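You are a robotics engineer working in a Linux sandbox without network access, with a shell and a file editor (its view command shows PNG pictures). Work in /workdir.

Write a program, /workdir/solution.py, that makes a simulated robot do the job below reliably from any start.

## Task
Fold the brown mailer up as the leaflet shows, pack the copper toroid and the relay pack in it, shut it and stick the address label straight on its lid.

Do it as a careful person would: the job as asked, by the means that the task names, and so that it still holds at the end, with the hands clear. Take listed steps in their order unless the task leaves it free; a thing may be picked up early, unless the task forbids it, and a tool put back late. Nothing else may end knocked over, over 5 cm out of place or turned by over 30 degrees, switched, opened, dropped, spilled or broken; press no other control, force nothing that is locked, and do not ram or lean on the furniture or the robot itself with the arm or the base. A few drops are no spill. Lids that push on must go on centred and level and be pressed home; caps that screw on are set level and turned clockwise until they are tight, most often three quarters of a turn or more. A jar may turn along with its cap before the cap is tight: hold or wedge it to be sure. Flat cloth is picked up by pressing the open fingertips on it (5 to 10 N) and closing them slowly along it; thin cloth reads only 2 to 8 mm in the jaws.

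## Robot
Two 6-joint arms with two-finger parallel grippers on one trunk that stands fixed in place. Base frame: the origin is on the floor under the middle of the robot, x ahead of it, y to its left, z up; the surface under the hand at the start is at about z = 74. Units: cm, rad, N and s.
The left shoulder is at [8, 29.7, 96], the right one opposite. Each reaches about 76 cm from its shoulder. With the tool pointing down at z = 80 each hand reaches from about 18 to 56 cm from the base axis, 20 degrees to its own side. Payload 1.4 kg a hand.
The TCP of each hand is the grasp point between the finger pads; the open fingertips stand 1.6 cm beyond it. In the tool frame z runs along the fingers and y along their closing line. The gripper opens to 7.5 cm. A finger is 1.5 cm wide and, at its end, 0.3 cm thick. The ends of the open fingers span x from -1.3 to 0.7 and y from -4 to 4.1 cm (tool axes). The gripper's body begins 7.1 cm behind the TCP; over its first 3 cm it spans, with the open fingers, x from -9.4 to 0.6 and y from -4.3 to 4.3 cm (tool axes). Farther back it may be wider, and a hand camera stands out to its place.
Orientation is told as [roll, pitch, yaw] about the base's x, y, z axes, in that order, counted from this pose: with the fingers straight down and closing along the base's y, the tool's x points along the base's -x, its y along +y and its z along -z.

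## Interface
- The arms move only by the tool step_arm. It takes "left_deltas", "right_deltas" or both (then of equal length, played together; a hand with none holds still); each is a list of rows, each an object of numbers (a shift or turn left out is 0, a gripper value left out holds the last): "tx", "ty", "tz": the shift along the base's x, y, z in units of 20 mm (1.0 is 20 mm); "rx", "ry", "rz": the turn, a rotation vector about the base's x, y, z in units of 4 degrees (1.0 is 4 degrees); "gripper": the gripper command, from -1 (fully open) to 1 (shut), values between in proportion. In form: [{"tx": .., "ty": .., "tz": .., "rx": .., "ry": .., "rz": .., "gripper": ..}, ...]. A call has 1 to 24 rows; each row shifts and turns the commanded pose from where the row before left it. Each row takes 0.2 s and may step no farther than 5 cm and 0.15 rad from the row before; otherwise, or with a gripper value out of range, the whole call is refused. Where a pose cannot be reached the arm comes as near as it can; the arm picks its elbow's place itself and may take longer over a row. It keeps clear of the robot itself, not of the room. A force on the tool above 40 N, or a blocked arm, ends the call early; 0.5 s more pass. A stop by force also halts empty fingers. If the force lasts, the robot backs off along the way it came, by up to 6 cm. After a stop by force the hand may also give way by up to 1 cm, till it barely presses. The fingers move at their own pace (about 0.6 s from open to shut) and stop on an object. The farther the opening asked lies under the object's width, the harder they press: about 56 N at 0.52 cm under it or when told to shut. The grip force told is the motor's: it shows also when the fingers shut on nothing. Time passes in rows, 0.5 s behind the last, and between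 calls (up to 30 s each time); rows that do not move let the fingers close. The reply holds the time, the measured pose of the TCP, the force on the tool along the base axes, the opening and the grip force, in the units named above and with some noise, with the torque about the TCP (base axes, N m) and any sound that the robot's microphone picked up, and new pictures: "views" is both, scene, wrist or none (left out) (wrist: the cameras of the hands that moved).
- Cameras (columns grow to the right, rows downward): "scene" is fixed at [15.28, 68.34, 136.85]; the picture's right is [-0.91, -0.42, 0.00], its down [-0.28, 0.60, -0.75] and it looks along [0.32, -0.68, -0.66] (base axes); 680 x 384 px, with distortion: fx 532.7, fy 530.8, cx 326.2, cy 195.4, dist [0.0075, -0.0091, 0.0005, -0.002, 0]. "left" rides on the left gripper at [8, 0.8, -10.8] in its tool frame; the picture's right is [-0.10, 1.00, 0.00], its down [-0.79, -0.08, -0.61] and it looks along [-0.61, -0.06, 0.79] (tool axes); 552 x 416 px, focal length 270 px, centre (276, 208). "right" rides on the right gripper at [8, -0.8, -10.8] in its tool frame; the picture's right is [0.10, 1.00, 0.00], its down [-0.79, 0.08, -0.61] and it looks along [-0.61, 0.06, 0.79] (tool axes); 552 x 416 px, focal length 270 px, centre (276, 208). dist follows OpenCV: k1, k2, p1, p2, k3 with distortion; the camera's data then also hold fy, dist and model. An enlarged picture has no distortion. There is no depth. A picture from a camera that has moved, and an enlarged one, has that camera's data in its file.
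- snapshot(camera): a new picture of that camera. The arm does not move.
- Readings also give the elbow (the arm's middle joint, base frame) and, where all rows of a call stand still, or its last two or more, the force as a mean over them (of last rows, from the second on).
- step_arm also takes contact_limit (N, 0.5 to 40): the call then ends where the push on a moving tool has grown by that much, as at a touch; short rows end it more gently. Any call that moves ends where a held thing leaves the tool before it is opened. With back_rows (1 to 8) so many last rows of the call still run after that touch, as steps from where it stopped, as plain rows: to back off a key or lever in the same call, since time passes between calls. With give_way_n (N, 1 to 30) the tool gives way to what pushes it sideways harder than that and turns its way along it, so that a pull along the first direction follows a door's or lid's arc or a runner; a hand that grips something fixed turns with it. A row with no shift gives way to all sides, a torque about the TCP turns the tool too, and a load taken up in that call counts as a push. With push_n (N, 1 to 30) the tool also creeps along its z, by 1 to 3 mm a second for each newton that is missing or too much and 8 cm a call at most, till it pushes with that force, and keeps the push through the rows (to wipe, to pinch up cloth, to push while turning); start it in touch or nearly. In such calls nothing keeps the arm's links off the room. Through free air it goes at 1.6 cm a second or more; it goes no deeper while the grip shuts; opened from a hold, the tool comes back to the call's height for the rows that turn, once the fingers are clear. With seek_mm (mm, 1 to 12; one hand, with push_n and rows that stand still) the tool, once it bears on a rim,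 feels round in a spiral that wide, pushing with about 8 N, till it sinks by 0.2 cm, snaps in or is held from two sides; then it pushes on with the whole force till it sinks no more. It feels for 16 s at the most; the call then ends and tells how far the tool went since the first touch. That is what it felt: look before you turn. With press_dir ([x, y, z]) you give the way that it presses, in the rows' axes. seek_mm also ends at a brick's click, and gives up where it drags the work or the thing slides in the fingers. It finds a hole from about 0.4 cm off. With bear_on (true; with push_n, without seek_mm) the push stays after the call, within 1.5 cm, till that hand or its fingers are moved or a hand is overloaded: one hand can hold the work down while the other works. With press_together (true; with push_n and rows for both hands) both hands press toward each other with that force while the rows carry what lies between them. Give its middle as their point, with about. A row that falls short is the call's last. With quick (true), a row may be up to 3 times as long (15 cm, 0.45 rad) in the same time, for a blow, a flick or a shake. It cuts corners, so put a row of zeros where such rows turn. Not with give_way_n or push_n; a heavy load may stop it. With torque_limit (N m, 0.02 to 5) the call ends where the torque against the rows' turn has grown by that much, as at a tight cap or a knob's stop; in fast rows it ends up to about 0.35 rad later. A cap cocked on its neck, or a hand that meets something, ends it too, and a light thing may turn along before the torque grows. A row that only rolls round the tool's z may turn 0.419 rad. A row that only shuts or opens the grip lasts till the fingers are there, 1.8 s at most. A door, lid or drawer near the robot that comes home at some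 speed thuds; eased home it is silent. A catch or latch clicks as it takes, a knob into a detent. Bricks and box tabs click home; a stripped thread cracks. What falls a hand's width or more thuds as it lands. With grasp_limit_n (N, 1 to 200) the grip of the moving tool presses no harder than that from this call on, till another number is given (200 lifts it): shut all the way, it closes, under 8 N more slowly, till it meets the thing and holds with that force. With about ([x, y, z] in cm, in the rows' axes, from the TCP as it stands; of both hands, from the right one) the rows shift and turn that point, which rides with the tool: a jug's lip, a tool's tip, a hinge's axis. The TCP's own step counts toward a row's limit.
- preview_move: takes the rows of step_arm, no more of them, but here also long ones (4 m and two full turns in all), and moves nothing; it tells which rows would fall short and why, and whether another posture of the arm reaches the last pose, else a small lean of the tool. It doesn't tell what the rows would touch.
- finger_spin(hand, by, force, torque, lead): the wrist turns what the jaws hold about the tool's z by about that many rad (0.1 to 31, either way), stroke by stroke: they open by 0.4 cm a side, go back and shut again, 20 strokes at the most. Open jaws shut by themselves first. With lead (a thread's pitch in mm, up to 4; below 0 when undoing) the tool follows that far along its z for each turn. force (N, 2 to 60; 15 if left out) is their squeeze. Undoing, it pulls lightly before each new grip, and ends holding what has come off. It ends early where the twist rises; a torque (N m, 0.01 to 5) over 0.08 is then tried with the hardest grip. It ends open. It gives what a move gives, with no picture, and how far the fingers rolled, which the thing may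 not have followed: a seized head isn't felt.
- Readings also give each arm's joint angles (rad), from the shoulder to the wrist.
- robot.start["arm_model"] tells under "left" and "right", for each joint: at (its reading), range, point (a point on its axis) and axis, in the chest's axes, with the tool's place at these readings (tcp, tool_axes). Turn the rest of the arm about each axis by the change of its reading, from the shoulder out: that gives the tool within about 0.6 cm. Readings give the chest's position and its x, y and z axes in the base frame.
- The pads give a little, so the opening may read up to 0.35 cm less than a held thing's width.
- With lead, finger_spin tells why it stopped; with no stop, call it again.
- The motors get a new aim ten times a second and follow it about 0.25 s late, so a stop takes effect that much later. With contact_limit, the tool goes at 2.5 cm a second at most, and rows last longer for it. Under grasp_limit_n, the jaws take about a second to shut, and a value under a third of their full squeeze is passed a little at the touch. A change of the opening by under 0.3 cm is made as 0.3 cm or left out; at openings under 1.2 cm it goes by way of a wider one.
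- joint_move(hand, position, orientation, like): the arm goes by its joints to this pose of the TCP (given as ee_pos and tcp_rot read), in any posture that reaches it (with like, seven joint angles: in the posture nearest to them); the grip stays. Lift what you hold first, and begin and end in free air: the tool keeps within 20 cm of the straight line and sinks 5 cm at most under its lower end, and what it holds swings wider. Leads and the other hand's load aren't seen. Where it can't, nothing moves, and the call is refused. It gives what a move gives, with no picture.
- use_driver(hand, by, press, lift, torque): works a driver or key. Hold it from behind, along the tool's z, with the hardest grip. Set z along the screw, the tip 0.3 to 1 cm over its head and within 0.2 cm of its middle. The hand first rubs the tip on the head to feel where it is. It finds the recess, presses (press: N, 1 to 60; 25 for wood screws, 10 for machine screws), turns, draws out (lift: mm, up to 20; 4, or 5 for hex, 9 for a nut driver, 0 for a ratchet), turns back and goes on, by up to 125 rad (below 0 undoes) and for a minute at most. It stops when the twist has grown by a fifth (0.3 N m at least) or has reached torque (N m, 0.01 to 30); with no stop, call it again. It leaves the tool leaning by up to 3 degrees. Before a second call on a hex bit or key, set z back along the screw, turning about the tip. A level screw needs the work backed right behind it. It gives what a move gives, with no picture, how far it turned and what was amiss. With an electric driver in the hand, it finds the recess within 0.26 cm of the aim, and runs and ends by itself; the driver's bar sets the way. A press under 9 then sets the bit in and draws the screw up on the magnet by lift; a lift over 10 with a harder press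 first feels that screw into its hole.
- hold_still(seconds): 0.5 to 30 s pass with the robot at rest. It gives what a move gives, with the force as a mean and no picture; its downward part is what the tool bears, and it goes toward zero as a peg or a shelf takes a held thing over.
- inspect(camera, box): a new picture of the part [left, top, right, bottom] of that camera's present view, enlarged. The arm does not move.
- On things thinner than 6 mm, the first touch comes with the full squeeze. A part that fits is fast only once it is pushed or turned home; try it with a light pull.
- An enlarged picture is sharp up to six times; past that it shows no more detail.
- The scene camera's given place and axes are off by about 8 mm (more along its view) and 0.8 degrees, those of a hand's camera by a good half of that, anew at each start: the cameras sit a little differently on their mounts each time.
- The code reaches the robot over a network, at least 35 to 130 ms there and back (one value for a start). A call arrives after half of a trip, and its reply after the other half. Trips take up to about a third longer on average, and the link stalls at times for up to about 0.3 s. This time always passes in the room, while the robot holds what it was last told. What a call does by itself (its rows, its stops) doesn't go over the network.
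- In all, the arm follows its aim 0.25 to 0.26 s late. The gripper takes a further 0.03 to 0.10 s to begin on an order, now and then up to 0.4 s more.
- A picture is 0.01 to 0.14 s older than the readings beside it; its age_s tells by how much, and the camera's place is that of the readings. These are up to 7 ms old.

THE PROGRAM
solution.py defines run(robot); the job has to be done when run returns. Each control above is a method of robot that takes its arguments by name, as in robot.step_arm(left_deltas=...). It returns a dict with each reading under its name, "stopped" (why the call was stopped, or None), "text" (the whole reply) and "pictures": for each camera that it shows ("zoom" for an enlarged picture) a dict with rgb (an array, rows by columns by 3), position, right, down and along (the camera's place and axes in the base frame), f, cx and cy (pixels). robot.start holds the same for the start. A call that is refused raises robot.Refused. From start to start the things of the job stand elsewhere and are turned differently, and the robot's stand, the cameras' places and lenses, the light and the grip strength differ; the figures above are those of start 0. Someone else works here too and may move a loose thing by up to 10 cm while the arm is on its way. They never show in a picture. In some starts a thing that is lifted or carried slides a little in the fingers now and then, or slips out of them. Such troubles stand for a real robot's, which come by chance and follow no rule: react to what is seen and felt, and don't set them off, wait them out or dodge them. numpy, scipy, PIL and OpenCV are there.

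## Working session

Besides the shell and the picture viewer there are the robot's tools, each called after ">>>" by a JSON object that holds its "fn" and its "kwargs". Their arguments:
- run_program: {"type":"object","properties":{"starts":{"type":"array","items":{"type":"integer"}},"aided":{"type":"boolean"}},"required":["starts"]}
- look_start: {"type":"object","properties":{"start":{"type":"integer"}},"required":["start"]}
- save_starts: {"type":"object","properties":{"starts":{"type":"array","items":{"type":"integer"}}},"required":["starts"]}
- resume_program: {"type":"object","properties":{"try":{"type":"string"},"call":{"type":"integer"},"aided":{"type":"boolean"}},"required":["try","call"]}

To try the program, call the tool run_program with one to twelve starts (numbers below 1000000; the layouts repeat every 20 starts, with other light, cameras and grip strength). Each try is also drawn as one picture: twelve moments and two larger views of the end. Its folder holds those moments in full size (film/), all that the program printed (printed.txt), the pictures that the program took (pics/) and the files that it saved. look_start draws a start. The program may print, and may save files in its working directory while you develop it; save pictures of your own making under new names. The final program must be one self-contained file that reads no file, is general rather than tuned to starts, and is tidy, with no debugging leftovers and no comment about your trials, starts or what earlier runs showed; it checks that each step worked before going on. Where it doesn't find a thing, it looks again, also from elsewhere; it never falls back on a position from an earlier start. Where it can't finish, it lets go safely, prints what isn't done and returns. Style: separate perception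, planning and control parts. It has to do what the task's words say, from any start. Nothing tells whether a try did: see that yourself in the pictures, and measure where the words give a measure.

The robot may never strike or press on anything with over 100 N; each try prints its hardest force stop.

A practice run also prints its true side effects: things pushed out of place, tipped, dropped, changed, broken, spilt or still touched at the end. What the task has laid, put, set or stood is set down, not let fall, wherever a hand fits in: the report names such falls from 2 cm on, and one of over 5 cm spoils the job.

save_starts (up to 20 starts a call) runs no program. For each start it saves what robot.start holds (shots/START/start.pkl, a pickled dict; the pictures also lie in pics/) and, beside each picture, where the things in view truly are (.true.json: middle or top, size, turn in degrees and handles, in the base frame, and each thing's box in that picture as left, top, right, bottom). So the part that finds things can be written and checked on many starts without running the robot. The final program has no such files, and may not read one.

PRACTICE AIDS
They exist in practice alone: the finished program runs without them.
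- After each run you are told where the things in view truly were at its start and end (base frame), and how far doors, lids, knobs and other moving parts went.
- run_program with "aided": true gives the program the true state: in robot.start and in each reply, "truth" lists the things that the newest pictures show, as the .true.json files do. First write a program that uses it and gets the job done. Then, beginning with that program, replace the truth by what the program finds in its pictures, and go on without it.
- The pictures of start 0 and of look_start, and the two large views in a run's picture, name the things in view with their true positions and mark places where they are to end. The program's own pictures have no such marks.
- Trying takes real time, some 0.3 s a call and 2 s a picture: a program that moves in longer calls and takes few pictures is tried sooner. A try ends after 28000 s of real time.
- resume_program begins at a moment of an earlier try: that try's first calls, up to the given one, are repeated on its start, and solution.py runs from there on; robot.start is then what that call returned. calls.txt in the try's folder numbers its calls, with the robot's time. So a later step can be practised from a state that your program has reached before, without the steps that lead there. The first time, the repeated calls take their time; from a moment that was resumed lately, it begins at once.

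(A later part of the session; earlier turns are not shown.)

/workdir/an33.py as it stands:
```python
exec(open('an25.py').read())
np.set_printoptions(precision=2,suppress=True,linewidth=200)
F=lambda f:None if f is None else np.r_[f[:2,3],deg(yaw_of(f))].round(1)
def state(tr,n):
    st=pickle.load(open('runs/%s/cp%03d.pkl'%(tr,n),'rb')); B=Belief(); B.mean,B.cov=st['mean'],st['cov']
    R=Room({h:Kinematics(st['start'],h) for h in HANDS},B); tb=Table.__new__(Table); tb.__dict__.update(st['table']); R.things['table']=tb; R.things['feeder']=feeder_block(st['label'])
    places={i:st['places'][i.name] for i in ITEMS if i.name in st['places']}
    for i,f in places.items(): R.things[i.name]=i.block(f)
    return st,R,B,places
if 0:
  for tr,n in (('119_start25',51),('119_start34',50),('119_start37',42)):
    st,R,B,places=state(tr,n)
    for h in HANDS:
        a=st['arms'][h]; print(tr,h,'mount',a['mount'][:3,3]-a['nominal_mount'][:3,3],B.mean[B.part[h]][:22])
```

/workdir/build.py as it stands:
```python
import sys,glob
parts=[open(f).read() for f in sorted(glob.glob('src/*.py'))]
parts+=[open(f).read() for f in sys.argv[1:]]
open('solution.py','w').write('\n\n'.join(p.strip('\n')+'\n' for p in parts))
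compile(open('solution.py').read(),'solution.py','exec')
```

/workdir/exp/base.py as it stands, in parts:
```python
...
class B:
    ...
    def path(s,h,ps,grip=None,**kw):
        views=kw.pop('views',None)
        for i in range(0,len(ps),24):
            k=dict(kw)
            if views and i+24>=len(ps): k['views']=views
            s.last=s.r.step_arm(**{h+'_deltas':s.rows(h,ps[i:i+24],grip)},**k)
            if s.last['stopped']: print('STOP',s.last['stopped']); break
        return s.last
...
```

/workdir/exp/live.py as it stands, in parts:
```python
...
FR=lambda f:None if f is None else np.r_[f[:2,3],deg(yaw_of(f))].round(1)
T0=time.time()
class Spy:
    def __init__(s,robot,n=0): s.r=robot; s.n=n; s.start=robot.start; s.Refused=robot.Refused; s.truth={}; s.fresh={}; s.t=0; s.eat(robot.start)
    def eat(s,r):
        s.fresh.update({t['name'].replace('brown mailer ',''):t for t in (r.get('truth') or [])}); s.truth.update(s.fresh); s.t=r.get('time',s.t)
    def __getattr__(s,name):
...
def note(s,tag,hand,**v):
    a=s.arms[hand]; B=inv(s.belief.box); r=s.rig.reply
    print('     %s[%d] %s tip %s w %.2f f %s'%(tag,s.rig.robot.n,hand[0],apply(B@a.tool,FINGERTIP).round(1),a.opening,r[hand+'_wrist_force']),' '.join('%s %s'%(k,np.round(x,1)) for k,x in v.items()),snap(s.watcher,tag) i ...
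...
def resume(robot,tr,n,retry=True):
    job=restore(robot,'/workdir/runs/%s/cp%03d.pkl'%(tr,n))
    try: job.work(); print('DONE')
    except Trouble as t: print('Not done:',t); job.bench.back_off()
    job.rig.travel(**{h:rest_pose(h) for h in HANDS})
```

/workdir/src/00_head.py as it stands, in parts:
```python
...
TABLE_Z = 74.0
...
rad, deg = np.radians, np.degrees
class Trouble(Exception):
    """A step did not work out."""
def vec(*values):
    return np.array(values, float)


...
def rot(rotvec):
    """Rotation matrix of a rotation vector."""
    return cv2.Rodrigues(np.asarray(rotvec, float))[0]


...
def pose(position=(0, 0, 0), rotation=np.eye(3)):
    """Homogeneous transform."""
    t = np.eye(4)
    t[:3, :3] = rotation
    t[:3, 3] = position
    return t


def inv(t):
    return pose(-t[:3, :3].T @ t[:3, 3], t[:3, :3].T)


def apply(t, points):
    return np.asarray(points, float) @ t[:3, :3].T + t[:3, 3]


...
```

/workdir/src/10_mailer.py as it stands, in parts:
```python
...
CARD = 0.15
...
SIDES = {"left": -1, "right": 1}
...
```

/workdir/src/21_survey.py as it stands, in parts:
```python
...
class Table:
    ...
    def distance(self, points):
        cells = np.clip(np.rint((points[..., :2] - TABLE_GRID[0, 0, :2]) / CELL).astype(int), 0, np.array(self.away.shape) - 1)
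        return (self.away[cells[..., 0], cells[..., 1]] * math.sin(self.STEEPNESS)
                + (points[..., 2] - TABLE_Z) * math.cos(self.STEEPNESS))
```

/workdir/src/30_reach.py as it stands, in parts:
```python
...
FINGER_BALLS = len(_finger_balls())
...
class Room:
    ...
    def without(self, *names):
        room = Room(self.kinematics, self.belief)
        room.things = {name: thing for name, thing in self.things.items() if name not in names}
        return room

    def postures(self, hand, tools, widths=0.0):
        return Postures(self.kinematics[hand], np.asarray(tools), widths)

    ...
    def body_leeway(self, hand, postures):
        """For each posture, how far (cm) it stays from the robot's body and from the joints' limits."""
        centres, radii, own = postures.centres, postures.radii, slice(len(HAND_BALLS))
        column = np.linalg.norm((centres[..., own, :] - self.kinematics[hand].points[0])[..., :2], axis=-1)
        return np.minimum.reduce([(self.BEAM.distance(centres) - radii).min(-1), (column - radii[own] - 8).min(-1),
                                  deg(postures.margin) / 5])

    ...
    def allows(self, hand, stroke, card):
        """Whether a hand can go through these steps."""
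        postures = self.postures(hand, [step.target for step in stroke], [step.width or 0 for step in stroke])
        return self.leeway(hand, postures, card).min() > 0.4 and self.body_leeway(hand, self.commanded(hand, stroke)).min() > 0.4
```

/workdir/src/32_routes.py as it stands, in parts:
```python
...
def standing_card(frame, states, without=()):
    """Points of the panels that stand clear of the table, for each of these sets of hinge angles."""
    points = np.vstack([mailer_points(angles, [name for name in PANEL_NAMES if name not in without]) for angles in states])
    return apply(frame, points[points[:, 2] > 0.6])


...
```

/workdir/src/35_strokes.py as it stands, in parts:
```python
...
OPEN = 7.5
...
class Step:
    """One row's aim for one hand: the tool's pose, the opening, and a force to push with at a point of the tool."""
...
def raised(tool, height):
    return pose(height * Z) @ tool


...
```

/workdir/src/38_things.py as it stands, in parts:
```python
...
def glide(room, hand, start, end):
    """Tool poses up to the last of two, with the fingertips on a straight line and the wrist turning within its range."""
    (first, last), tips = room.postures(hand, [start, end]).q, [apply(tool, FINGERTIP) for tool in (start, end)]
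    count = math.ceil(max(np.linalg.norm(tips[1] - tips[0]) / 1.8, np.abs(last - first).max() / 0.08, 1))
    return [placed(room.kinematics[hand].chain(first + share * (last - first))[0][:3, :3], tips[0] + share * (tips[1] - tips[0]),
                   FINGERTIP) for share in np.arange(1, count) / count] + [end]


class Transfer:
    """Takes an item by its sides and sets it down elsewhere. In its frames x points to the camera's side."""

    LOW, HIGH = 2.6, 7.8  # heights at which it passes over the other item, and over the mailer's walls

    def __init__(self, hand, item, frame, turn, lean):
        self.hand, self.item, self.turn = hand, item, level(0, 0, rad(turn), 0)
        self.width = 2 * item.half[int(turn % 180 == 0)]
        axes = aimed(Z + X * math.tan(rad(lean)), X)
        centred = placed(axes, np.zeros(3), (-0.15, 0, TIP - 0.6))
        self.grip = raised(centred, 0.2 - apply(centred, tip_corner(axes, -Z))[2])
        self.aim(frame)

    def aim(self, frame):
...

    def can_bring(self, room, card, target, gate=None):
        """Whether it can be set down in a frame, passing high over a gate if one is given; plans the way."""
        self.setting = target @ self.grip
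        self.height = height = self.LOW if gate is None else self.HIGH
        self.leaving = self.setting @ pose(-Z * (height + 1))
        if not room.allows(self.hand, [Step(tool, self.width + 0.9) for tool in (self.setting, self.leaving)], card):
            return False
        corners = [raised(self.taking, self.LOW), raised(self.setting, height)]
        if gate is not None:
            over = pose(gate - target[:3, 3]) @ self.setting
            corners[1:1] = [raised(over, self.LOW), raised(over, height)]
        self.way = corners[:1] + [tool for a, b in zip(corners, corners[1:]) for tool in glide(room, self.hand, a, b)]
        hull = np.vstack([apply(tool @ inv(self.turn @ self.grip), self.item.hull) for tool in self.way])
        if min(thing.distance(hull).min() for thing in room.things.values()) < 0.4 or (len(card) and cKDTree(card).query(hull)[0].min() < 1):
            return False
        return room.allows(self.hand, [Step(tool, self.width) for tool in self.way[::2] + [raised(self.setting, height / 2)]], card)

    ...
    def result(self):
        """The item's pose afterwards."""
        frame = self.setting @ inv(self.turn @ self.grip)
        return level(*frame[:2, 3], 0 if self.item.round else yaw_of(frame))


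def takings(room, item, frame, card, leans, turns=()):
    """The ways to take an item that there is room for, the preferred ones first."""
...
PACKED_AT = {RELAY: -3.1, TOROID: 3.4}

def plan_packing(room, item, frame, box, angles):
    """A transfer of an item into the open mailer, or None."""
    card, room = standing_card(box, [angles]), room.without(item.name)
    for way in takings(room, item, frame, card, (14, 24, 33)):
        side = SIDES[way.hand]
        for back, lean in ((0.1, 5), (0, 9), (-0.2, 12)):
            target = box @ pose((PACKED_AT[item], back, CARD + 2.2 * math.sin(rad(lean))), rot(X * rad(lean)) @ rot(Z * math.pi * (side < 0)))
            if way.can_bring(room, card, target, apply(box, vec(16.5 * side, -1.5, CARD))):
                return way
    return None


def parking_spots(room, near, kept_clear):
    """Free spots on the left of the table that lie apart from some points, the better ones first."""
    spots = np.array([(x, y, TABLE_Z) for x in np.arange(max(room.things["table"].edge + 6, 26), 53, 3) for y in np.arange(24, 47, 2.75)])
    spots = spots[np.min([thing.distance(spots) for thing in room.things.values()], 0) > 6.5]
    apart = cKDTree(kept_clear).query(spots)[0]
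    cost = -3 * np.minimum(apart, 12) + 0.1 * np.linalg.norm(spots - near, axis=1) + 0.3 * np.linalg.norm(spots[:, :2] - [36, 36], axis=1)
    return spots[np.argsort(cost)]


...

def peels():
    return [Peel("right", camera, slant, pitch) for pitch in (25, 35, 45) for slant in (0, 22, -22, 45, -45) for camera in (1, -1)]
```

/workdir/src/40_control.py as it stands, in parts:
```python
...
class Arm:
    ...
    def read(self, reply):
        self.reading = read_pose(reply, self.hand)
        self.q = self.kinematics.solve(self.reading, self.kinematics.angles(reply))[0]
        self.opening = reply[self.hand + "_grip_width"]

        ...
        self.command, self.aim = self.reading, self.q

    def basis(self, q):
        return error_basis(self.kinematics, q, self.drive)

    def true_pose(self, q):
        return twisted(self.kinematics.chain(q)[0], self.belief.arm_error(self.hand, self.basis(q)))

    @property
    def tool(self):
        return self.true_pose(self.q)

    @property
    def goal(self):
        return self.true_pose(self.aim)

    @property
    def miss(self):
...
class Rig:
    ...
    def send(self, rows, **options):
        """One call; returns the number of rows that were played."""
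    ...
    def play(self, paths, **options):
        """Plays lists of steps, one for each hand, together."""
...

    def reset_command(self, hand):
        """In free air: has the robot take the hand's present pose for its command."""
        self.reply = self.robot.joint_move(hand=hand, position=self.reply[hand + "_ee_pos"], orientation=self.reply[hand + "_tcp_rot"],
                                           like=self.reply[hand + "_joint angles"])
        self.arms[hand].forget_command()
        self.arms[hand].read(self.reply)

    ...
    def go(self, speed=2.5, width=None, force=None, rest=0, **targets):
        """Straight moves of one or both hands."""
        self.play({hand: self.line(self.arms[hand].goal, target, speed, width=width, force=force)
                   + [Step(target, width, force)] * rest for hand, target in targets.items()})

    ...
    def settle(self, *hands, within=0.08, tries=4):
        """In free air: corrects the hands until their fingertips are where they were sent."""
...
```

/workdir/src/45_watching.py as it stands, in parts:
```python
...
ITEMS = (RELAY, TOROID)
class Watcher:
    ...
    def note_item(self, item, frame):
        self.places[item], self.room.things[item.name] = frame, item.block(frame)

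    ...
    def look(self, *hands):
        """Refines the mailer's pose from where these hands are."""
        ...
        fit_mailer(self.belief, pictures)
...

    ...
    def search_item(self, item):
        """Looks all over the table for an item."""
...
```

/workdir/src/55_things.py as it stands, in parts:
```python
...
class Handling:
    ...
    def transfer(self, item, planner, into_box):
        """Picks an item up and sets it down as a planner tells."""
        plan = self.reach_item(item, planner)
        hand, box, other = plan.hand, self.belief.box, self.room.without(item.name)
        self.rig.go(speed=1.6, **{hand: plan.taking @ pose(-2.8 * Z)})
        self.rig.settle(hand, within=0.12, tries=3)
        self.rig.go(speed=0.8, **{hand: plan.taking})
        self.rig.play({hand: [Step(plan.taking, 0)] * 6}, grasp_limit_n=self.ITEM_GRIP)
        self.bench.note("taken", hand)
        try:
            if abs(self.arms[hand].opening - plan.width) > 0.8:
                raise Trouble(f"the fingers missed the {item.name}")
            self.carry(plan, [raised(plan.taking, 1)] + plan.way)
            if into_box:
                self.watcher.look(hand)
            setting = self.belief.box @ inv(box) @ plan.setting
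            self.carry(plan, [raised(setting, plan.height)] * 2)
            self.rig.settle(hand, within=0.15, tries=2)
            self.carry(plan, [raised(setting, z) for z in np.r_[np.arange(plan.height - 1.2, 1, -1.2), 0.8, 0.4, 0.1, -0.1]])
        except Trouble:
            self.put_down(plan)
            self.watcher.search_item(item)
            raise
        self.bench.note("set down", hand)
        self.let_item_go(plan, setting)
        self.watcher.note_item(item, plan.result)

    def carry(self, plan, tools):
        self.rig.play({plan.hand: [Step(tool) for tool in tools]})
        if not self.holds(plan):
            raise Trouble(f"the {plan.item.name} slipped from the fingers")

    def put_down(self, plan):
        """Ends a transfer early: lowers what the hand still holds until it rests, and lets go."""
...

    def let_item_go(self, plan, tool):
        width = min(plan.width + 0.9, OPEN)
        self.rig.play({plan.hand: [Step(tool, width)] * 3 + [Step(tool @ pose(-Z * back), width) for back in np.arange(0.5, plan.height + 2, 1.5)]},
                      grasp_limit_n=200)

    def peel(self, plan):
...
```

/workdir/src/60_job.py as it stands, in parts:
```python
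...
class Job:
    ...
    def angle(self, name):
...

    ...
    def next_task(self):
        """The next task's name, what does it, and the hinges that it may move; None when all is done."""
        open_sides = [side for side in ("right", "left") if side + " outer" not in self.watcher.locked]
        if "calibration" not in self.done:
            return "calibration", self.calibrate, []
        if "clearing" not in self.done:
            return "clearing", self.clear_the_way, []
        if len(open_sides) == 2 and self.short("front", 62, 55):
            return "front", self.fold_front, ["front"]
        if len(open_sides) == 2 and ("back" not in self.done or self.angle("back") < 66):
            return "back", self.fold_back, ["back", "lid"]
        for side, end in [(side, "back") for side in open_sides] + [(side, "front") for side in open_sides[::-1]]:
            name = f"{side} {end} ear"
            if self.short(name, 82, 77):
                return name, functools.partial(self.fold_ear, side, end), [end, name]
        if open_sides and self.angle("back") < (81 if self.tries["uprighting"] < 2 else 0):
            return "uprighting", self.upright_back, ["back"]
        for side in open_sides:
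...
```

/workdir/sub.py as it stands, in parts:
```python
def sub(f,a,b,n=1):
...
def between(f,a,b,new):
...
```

```bash
cd /workdir; cat > /tmp/e.py <<'EOF'
import sys; sys.path.insert(0,'/workdir')
from sub import *
f='src/38_things.py'
between(f,'    def can_bring(self','    @property\n    def result','''    def above(self, height):
        return self.target @ pose(height * Z) @ self.grip

    def can_bring(self, room, card, target, gate=None):
        """Whether it can be set down in a frame, passing high over a gate if one is given; plans the way."""
        self.target, self.height = target, self.LOW if gate is None else self.HIGH
        stroke = [Step(self.above(0) @ pose(-Z * back), self.width + self.PLAY) for back in (0, self.height + 1)]
        if not room.allows(self.hand, stroke, card):
            return False
        corners = [raised(self.taking, self.LOW), self.above(self.height)]
        if gate is not None:
            over = pose(gate - target[:3, 3]) @ self.above(0)
            corners[1:1] = [raised(over, self.LOW), raised(over, self.height)]
        self.way = corners[:1] + [tool for a, b in zip(corners, corners[1:]) for tool in glide(room, self.hand, a, b)]
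        hull = np.vstack([apply(tool @ inv(self.turn @ self.grip), self.item.hull) for tool in self.way])
        if min(thing.distance(hull).min() for thing in room.things.values()) < 0.4 or (len(card) and cKDTree(card).query(hull)[0].min() < 0.8):
            return False
        return room.allows(self.hand, [Step(tool, self.width) for tool in self.way[::2] + [self.above(self.height / 2)]], card)

''')
sub(f,'frame = self.setting @ inv(self.turn @ self.grip)','frame = self.target @ inv(self.turn)')
sub(f,"over the mailer's walls\n","over the mailer's walls\n    PLAY = 0.6  # by which the fingers open to let go\n")
between(f,'def plan_packing','def parking_spots','''def plan_packing(room, item, frame, box, angles):
    """A transfer of an item into the open mailer, or None. The hand leans away from the lid; lid and walls may give a little."""
    card = standing_card(box, [{**angles, "front": rad(83), "back": rad(85), "lid": min(angles["lid"], 0) - rad(3)}])
    room, lean = room.without(item.name), rad(12)
    for way in takings(room, item, frame, card, (14, 24, 33)):
        side = SIDES[way.hand]
        target = box @ pose((PACKED_AT[item], 1.0, CARD + way.width / 2 * math.sin(lean)), rot(X * lean) @ rot(Z * math.pi * (side < 0)))
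        if way.can_bring(room, card, target, apply(box, vec(16.5 * side, -1.5, CARD))):
            return way
    return None


''')
f='src/55_things.py'
between(f,'        self.rig.go(speed=0.8, **{hand: plan.taking})','    def carry(self','''        self.rig.go(speed=0.8, **{hand: plan.taking})
        if (self.arms[hand].tool - plan.taking)[2, 3] > 0.9:
            raise Trouble(f"a finger came down on the {item.name}")
        self.rig.grip(hand, 0, self.ITEM_GRIP)
        self.bench.note("taken", hand)
        try:
            if abs(self.arms[hand].opening - plan.width) > 0.8:
                raise Trouble(f"the fingers missed the {item.name}")
            self.carry(plan, [raised(plan.taking, 1)] + plan.way)
            if into_box:
                self.watcher.look(hand)
                plan.target = self.belief.box @ inv(box) @ plan.target
            self.carry(plan, [plan.above(plan.height)] * 2)
            self.rig.settle(hand, within=0.15, tries=2)
            self.carry(plan, [plan.above(z) for z in np.r_[np.arange(plan.height - 1.2, 1, -1.2), 0.8, 0.4, 0.1, -0.1]])
        except Trouble:
            self.put_down(plan)
            self.watcher.search_item(item)
            raise
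        self.bench.note("set down", hand)
        self.let_item_go(plan, plan.above(0))
        self.watcher.note_item(item, plan.result)

''')
sub(f,'hand, box, other = plan.hand, self.belief.box, self.room.without(item.name)','hand, box = plan.hand, self.belief.box')
between(f,'    def let_item_go','    def peel','''    def let_item_go(self, plan, tool):
        self.rig.grip(plan.hand, min(plan.width + plan.PLAY, OPEN))
        self.rig.play({plan.hand: [Step(tool @ pose(-Z * back)) for back in np.r_[0.4, np.arange(1, plan.height + 2, 1.5)]]})

''')
f='src/40_control.py'
sub(f,'    def reset_command(self','''    def grip(self, hand, width, limit=200):
        """Moves only the fingers, with a limit to their force, and waits for them."""
        self.arms[hand].width = width
        self.send({hand: [{"gripper": 1 - 2 * width / OPEN}] * 2}, grasp_limit_n=limit)

    def reset_command(self''')
f='src/60_job.py'
sub(f,'("back" not in self.done or self.angle("back") < 66)','("back" not in self.done or self.angle("back") < 50)')
f='exp/live.py'
sub(f,'T0=time.time()\n','T0=time.time()\nimport builtins\ndef print(*a,**k):\n    with open("out.txt","a") as f: builtins.print(*a,file=f)\n')
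EOF
python3 /tmp/e.py; cat > an35.py <<'EOF'
exec(open('an33.py').read())
st,R,B,places=state('119_start34',514)
def parts(room,hand,tool,w,card):
    p=room.postures(hand,tool,w); c,r=p.centres,p.radii; body=slice(FINGER_BALLS,None)
    d={'margin':deg(p.margin),'body':room.body_leeway(hand,p),'table':(c[body,2]-r[body]-TABLE_Z).min()}
    d.update({n:(t.distance(c)-r).min() for n,t in room.things.items() if n!='table'}); d['far']=(room.things['table'].distance(c)-r).min()
    if card is not None and len(card):
        g=cKDTree(card).query(c)[0]-r; d['card']=g.min(); d['ball']=g.argmin(); d['at']=apply(inv(B.box),c[g.argmin()])
    return {k:np.round(v,1).tolist() for k,v in d.items() if k in('ball','at') or v<1.5}
if __name__=='__main__':
  box,angles=B.box,B.angles
  for item in ITEMS:
    t=time.time(); way=plan_packing(R,item,places[item],box,angles); print(item.name,way,time.time()-t)
    if way: print(way.hand,deg(math.acos(-way.grip[2,2])),parts(R.without(item.name),way.hand,way.above(0),way.width+.6,standing_card(box,[angles])))
EOF
head -c 400 an25.py; python3 build.py; python3 an35.py
```

```text
exec(open('an0.py').read())
def pics_of(path):
    D=pickle.load(open(path,'rb')); out=[]
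    for d in D['pics']:
        p=Picture.__new__(Picture); p.__dict__.update(d); p.smooth=cv2.GaussianBlur(p.rgb.astype(np.float32),(0,0),0.7)+4; p.warmth=1-p.smooth[...,2]/p.smooth[...,0]; out.append(p)
    B=Belief(); B.mean,B.cov=D['mean'].copy(),D['cov'].copy()
    return out,B,D['truth']
relay pack <__main__.Transfer object at 0x7fce61219010> 0.0375523567199707
left 13.999999999999973 {'card': -0.3, 'ball': 80, 'at': [0.4, 1.7, 21.2]}
copper toroid <__main__.Transfer object at 0x7fce7ba68a50> 0.046424150466918945
left 13.999999999999973 {'card': -0.1, 'ball': 17, 'at': [2.2, -3.8, 6.2]}
```

```bash
cd /workdir; cat > exp/r1.py <<'EOF'
PEEK|={'set down','gripped','pushed','wedged','leaned','led','pressed','laid','left'}
def run(robot): resume(robot,'119_start34',514)
EOF
python3 build.py exp/live.py exp/r1.py
```

```text
(no output)
```

>>> {"fn": "resume_program", "kwargs": {"try": "119_start34", "call": 514, "aided": true}}

```text
start 34: the program ran to its end; ended at 1119 s after 129 calls; force stops 0; side effects: none; picture: runs/120_start34/film.png
truly, at the start (base frame, cm): brown mailer middle [38.2, 2.4, 74.1], turned -85.0 degrees; copper toroid middle [48.5, 26.3, 74.8], turned 20.0 degrees; brown mailer inside top [38.6, 2.4, 74.3], turned -85.0 degrees; relay pack middle [32.5, 27.2, 74.8], turned -124.0 degrees; address label middle [57.9, -29.0, 81.6], turned -109.0 degrees; brown mailer left inner wall middle [36.7, 20.2, 74.1], turned to -0.0 degrees (shut 90.0, open 0.0); brown mailer left wall top middle [36.9, 17.1, 74.1], turned to -0.0 degrees (shut 90.0, open 0.0); brown mailer left outer wall middle [37.2, 14.0, 74.1], turned to -0.0 degrees (shut 90.0, open 0.0); brown mailer left front ear middle [30.2, 12.2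, 74.1], turned to -0.0 degrees (shut 90.0, open 0.0); brown mailer left back ear middle [44.5, 13.4, 74.1], turned to 0.0 degrees (shut 90.0, open 0.0); brown mailer right front ear middle [32.0, -8.6, 74.1], turned to -0.0 degrees (shut 90.0, open 0.0); brown mailer right wall top middle [39.6, -12.3, 74.1], turned to -0.0 degrees (shut 90.0, open 0.0); brown mailer right outer wall middle [39.3, -9.2, 74.1], turned to -0.0 degrees (shut 90.0, open 0.0); brown mailer right inner wall middle [39.8, -15.4, 74.1], turned to -0.0 degrees (shut 90.0, open 0.0); brown mailer front wall middle [31.0, 1.7, 74.1], turned to 0.0 degrees (shut 90.0, open 0.0); brown mailer left lid wing middle [51.8, 13.3, 74.1], turned to 0.0 degrees (shut 90.0, open 0.0)
truly, at the end (base frame, cm): brown mailer middle [39.5, -0.7, 74.1], turned -95.0 degrees; copper toroid middle [40.2, -3.3, 75.1], turned -74.0 degrees; brown mailer inside top [39.9, -0.7, 74.3], turned -95.0 degrees; relay pack middle [40.8, 3.3, 75.1], turned 86.0 degrees; address label middle [57.9, -29.0, 81.6], turned -109.0 degrees; brown mailer right lid wing middle [41.5, -8.6, 84.2], turned to 89.1 degrees (shut 90.0, open 0.0); brown mailer right wall top middle [38.7, -9.2, 79.8], turned to 78.7 degrees (shut 90.0, open 0.0); brown mailer left lid wing middle [42.9, 6.9, 84.2], turned to 83.7 degrees (shut 90.0, open 0.0); brown mailer right outer wall middle [38.7, -9.5, 77.0], turned to 89.6 degrees (shut 90.0, open 0.0); brown mailer left wall top middle [40.3, 7.8, 79.8], turned to 81.4 degrees (shut 90.0, open 0.0); brown mailer right inner wall middle [38.7, -8.8, 77.2], turned to 100.4 degrees (shut 90.0, open 0.0); brown mailer right back ear middle [41.3, -9.4, 76.8], turned to 89.4 degrees (shut 90.0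, open 0.0); brown mailer left outer wall middle [40.3, 8.1, 77.0], turned to 89.5 degrees (shut 90.0, open 0.0); brown mailer left inner wall middle [40.2, 7.4, 77.1], turned to 97.8 degrees (shut 90.0, open 0.0); brown mailer left back ear middle [42.9, 7.5, 76.8], turned to 89.4 degrees (shut 90.0, open 0.0); brown mailer tuck flap middle [44.3, -1.1, 91.0], turned to 1.4 degrees (shut 90.0, open 0.0)
truly, parts that move: brown mailer left inner wall turns from 90 (shut) to 0 (open) degrees: -0 at the start, -0 to 110.2 on the way, 97.8 at the end; brown mailer left wall top turns from 90 (shut) to 0 (open) degrees: -0 at the start, -0 to 98.3 on the way, 81.4 at the end; brown mailer left outer wall turns from 90 (shut) to 0 (open) degrees: -0 at the start, -0.1 to 90.4 on the way, 89.5 at the end; brown mailer left front ear turns from 90 (shut) to 0 (open) degrees: -0 at the start, -5.2 to 152.6 on the way, 89.4 at the end; brown mailer left back ear turns from 90 (shut) to 0 (open) degrees: 0 at the start, -16.2 to 162.9 on the way, 89.4 at the end; brown mailer right front ear turns from 90 (shut) to 0 (open) degrees: -0 at the start, -5.2 to 144.9 on the way, 89.4 at the end; brown mailer right wall top turns from 90 (shut) to 0 (open) degrees: -0 at the start, -0.1 to 87.5 on the way, 78.7 at the end; brown mailer right outer wall turns from 90 (shut) to 0 (open) degrees: -0 at the start, -0.1 to 90.5 on the way, 89.6 at the end
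```

```bash
cd /workdir; cut -c1-230 runs/120_start34/out.txt; ls runs/120_start34 | tr '\n' ' '
```

```text
TASK relay pack call 514 t 876 real 862 cpu 2
  item relay pack True [36.8 34.6  1.4] [37.0, 34.7, 74.8] -179.0
     taken[524] l tip [-35.3  -4.1   0.6] w 4.14 f [-5.1, -2.1, 1.8]  
  look[527] box [ 38.7  -0.6 -94.5] err [-0.6  0.  -0.5] lt=81/89!! li=97/89!! rt=78/89!!
     set down[531] l tip [-2.9  1.2  1.1] w 4.14 f [-6.4, 4.6, 2.1]  back=89 front=89
  contents ['relay pack'] [(array([-4.17,  1.26,  1.09]), 0), (array([-27.54,   7.66,   0.77]), 0)]
  obs[540] box [ 38.4  -0.4 -94.2] err [-0.6  0.  -0.2] lt=81/89!! li=97/89!! rt=78/88!! ri=100/89!!
TASK copper toroid call 540 t 914 real 918 cpu 4
  item copper toroid True [48.  26.3  0. ] [48.5, 26.3, 74.8] 20.0
     taken[550] l tip [-27.2   8.2   0.6] w 4.41 f [-7.9, 0.3, 0.7]  
  look[553] box [ 38.4  -0.4 -94.2] err [-0.5  0.3 -0.2] lt=81/89!! rt=78/88!! ri=100/89!!
     set down[557] l tip [3.5 1.  1.1] w 4.41 f [-6.2, 6.3, 2.3]  back=89 front=89
  contents ['relay pack', 'copper toroid'] [(array([-3.79,  1.36,  1.09]), 0), (array([2.73, 1.33, 1.1 ]), 0)]
  obs[566] box [ 38.1  -0.6 -94.3] err [-0.6  0.  -0.3] lt=81/89!! li=97/89!! rt=78/88!! ri=100/89!!
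TASK right wing call 566 t 953 real 974 cpu 6
  look[570] box [ 38.1  -0.6 -94.3] err [-0.6  0.  -0.3] lt=81/89!! li=97/89!! rt=78/88!! ri=100/89!!
  look[573] box [ 38.4  -0.7 -93.5] err [-0.3  0.   0.5] tuck=3/0 lt=81/89!! li=97/89!! rt=78/88!! ri=100/89!!
     gripped[575] r tip [11.7  4.8 10.8] w 0.21 f [0.4, -2.0, 5.4]  
     at[577] r tip [ 8.9  1.  10.9] w 0.21 f [-4.7, -7.2, -0.4] angles [88.6 -0.6 75. ] lag [-0.1  0.   0. ] more [0. 0. 0.] 
     at[578] r tip [ 4.   2.4 10.8] w 0.23 f [-14.3, -12.5, -3.2] angles [ 88.6  -0.6 149. ] lag [0.3 0.4 0.1] more [0. 0. 0.] 
     pushed[579] r tip [ 4.   2.4 10.8] w 0.23 f [-14.3, -12.5, -3.2]  rg=149 tuck=-7 back=89 front=89
  obs[588] box [ 38.1  -0.6 -93.2] err [-0.6  0.  -0.2] lt=81/89!! rt=78/88!! ri=100/89!! rg=89/90
TASK left wing call 588 t 1016 real 1076 cpu 11
  look[592] box [ 38.1  -0.6 -93.2] err [-0.6  0.  -0.2] lt=81/89!! li=97/89!! rt=78/88!! ri=100/89!!
  look[596] box [ 38.6  -0.3 -93.7] err [-0.3  0.3  0.3] lt=81/89!! rt=78/88!! ri=100/89!!
     gripped[598] l tip [-11.8   4.7  10.9] w 0.21 f [-2.4, 1.8, 4.7]  rg=89
     at[600] l tip [-8.6  0.7 11.1] w 0.21 f [-7.1, 5.4, 0.4] angles [89.2 -1.2 75. ] lag [-0.1  0.3 -0.2] more [0. 0. 0.] 
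     at[601] l tip [-3.8  1.9 11.1] w 0.30 f [-13.8, 8.1, -3.3] angles [ 89.2  -1.2 149. ] lag [-0.5  0.9 -0.2] more [0. 0. 0.] 
     pushed[602] l tip [-3.8  1.9 11.1] w 0.30 f [-13.8, 8.1, -3.3]  lg=140 lid=-3 rg=89 back=89 front=89
  obs[611] box [ 38.9  -0.6 -95. ] err [-0.6  0.1  0. ] lt=81/89!! li=97/90!! lg=83/87 rt=78/88!! ri=100/89!! rg=89/89
TASK tuck call 611 t 1083 real 1171 cpu 15
  move [ 38.9  -0.6 -95. ] -> [ 37.5   0.  -92. ]
tuck: no room to slide the mailer
     trouble: rg=89 lg=83 ['fold_tuck', 'stroke', 'prepare', '<lambda>', '_', 'move', 'plan_carry']
  obs[616] box [ 38.9  -0.6 -95.1] err [-0.6  0.1 -0.1] tuck=1/5 lt=81/89!! li=97/90!! lg=83/88 rt=78/88!! ri=100/89!! rg=89/90
TASK tuck call 616 t 1088 real 1180 cpu 19
  move [ 38.9  -0.6 -95.1] -> [ 37.5   0.  -92. ]
tuck: no room to slide the mailer
     trouble: rg=89 lg=83 ['fold_tuck', 'stroke', 'prepare', '<lambda>', '_', 'move', 'plan_carry']
  obs[621] box [ 38.9  -0.6 -95.1] err [-0.6  0.1 -0.1] tuck=1/47!! lt=81/89!! li=97/90!! lg=83/88 rt=78/88!! ri=100/89!! rg=89/89
TASK tuck call 621 t 1093 real 1189 cpu 24
  move [ 38.9  -0.6 -95.1] -> [ 37.5   0.  -92. ]
tuck: no room to slide the mailer
     trouble: rg=89 lg=83 ['fold_tuck', 'stroke', 'prepare', '<lambda>', '_', 'move', 'plan_carry']
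  obs[626] box [ 38.9  -0.6 -95.2] err [-0.6  0.1 -0.2] tuck=1/40!! lt=81/89!! li=97/90!! lg=83/88 rt=78/88!! ri=100/89!! rg=89/89
TASK tuck call 626 t 1099 real 1197 cpu 28
  move [ 38.9  -0.6 -95.2] -> [ 37.5   0.  -92. ]
tuck: no room to slide the mailer
     trouble: rg=89 lg=83 ['fold_tuck', 'stroke', 'prepare', '<lambda>', '_', 'move', 'plan_carry']
  obs[631] box [ 38.9  -0.6 -95.1] err [-0.6  0.1 -0.1] tuck=1/4 lt=81/88!! li=97/90!! lg=83/88 rt=78/88!! ri=100/89!! rg=89/89
TASK tuck call 631 t 1104 real 1205 cpu 32
  move [ 38.9  -0.6 -95.1] -> [ 37.5   0.  -92. ]
tuck: no room to slide the mailer
     trouble: rg=89 lg=83 ['fold_tuck', 'stroke', 'prepare', '<lambda>', '_', 'move', 'plan_carry']
  obs[636] box [ 38.9  -0.7 -95.2] err [-0.6  0.  -0.2] lt=81/88!! li=97/90!! lg=83/88 rt=78/88!! ri=100/89!! rg=89/89
TASK tuck call 636 t 1109 real 1213 cpu 36
  move [ 38.9  -0.7 -95.2] -> [ 37.5   0.  -92. ]
tuck: no room to slide the mailer
     trouble: rg=89 lg=83 ['fold_tuck', 'stroke', 'prepare', '<lambda>', '_', 'move', 'plan_carry']
  obs[641] box [ 38.9  -0.6 -95. ] err [-0.6  0.1  0. ] tuck=1/5 lt=81/88!! li=97/90!! lg=83/88 rt=78/88!! ri=100/89!! rg=89/89
TASK tuck call 641 t 1114 real 1222 cpu 40
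Not done: tuck: it did not work out in several tries
     trouble: rg=89 lg=83 ['work']
calls.txt cp514.pkl cp540.pkl cp566.pkl cp588.pkl cp611.pkl cp616.pkl cp621.pkl cp626.pkl cp631.pkl cp636.pkl cp641.pkl film film.png k518_item.pkl k527_look.pkl k536_contents.pkl k540_obs.pkl k544_item.pkl k553_look.pkl k562_contents.pkl k566_obs.pkl k570_look.pkl k573_look.pkl k588_obs.pkl k592_look.pkl k596_look.pkl k611_obs.pkl k616_obs.pkl k621_obs.pkl k626_obs.pkl k631_obs.pkl k636_obs.pkl k641_obs.pkl log.txt out.txt pics printed.txt s518_item_left.jpg s527_look_left.jpg s532_set_down.jpg s536_contents_left.jpg s540_obs_left.jpg s540_obs_right.jpg s540_obs_scene.jpg s544_item_left.jpg s553_look_left.jpg s558_set_down.jpg s562_contents_left.jpg s566_obs_left.jpg s566_obs_right.jpg s566_obs_scene.jpg s570_look_left.jpg s573_look_right.jpg s576_gripped.jpg s580_pushed.jpg s588_obs_left.jpg s588_obs_right.jpg s588_obs_scene.jpg s592_look_right.jpg s596_look_left.jpg s599_gripped.jpg s603_pushed.jpg s611_obs_left.jpg s611_obs_right.jpg s611_obs_scene.jpg s612_trouble.jpg s616_obs_left.jpg s616_obs_right.jpg s616_obs_scene.jpg s617_trouble.jpg s621_obs_left.jpg s621_obs_right.jpg s621_obs_scene.jpg s622_trouble.jpg s626_obs_left.jpg s626_obs_right.jpg s626_obs_scene.jpg s627_trouble.jpg s631_obs_left.jpg s631_obs_right.jpg s631_obs_scene.jpg s632_trouble.jpg s636_obs_left.jpg s636_obs_right.jpg s636_obs_scene.jpg s637_trouble.jpg s641_obs_left.jpg s641_obs_right.jpg s641_obs_scene.jpg s642_trouble.jpg solution.py 
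```

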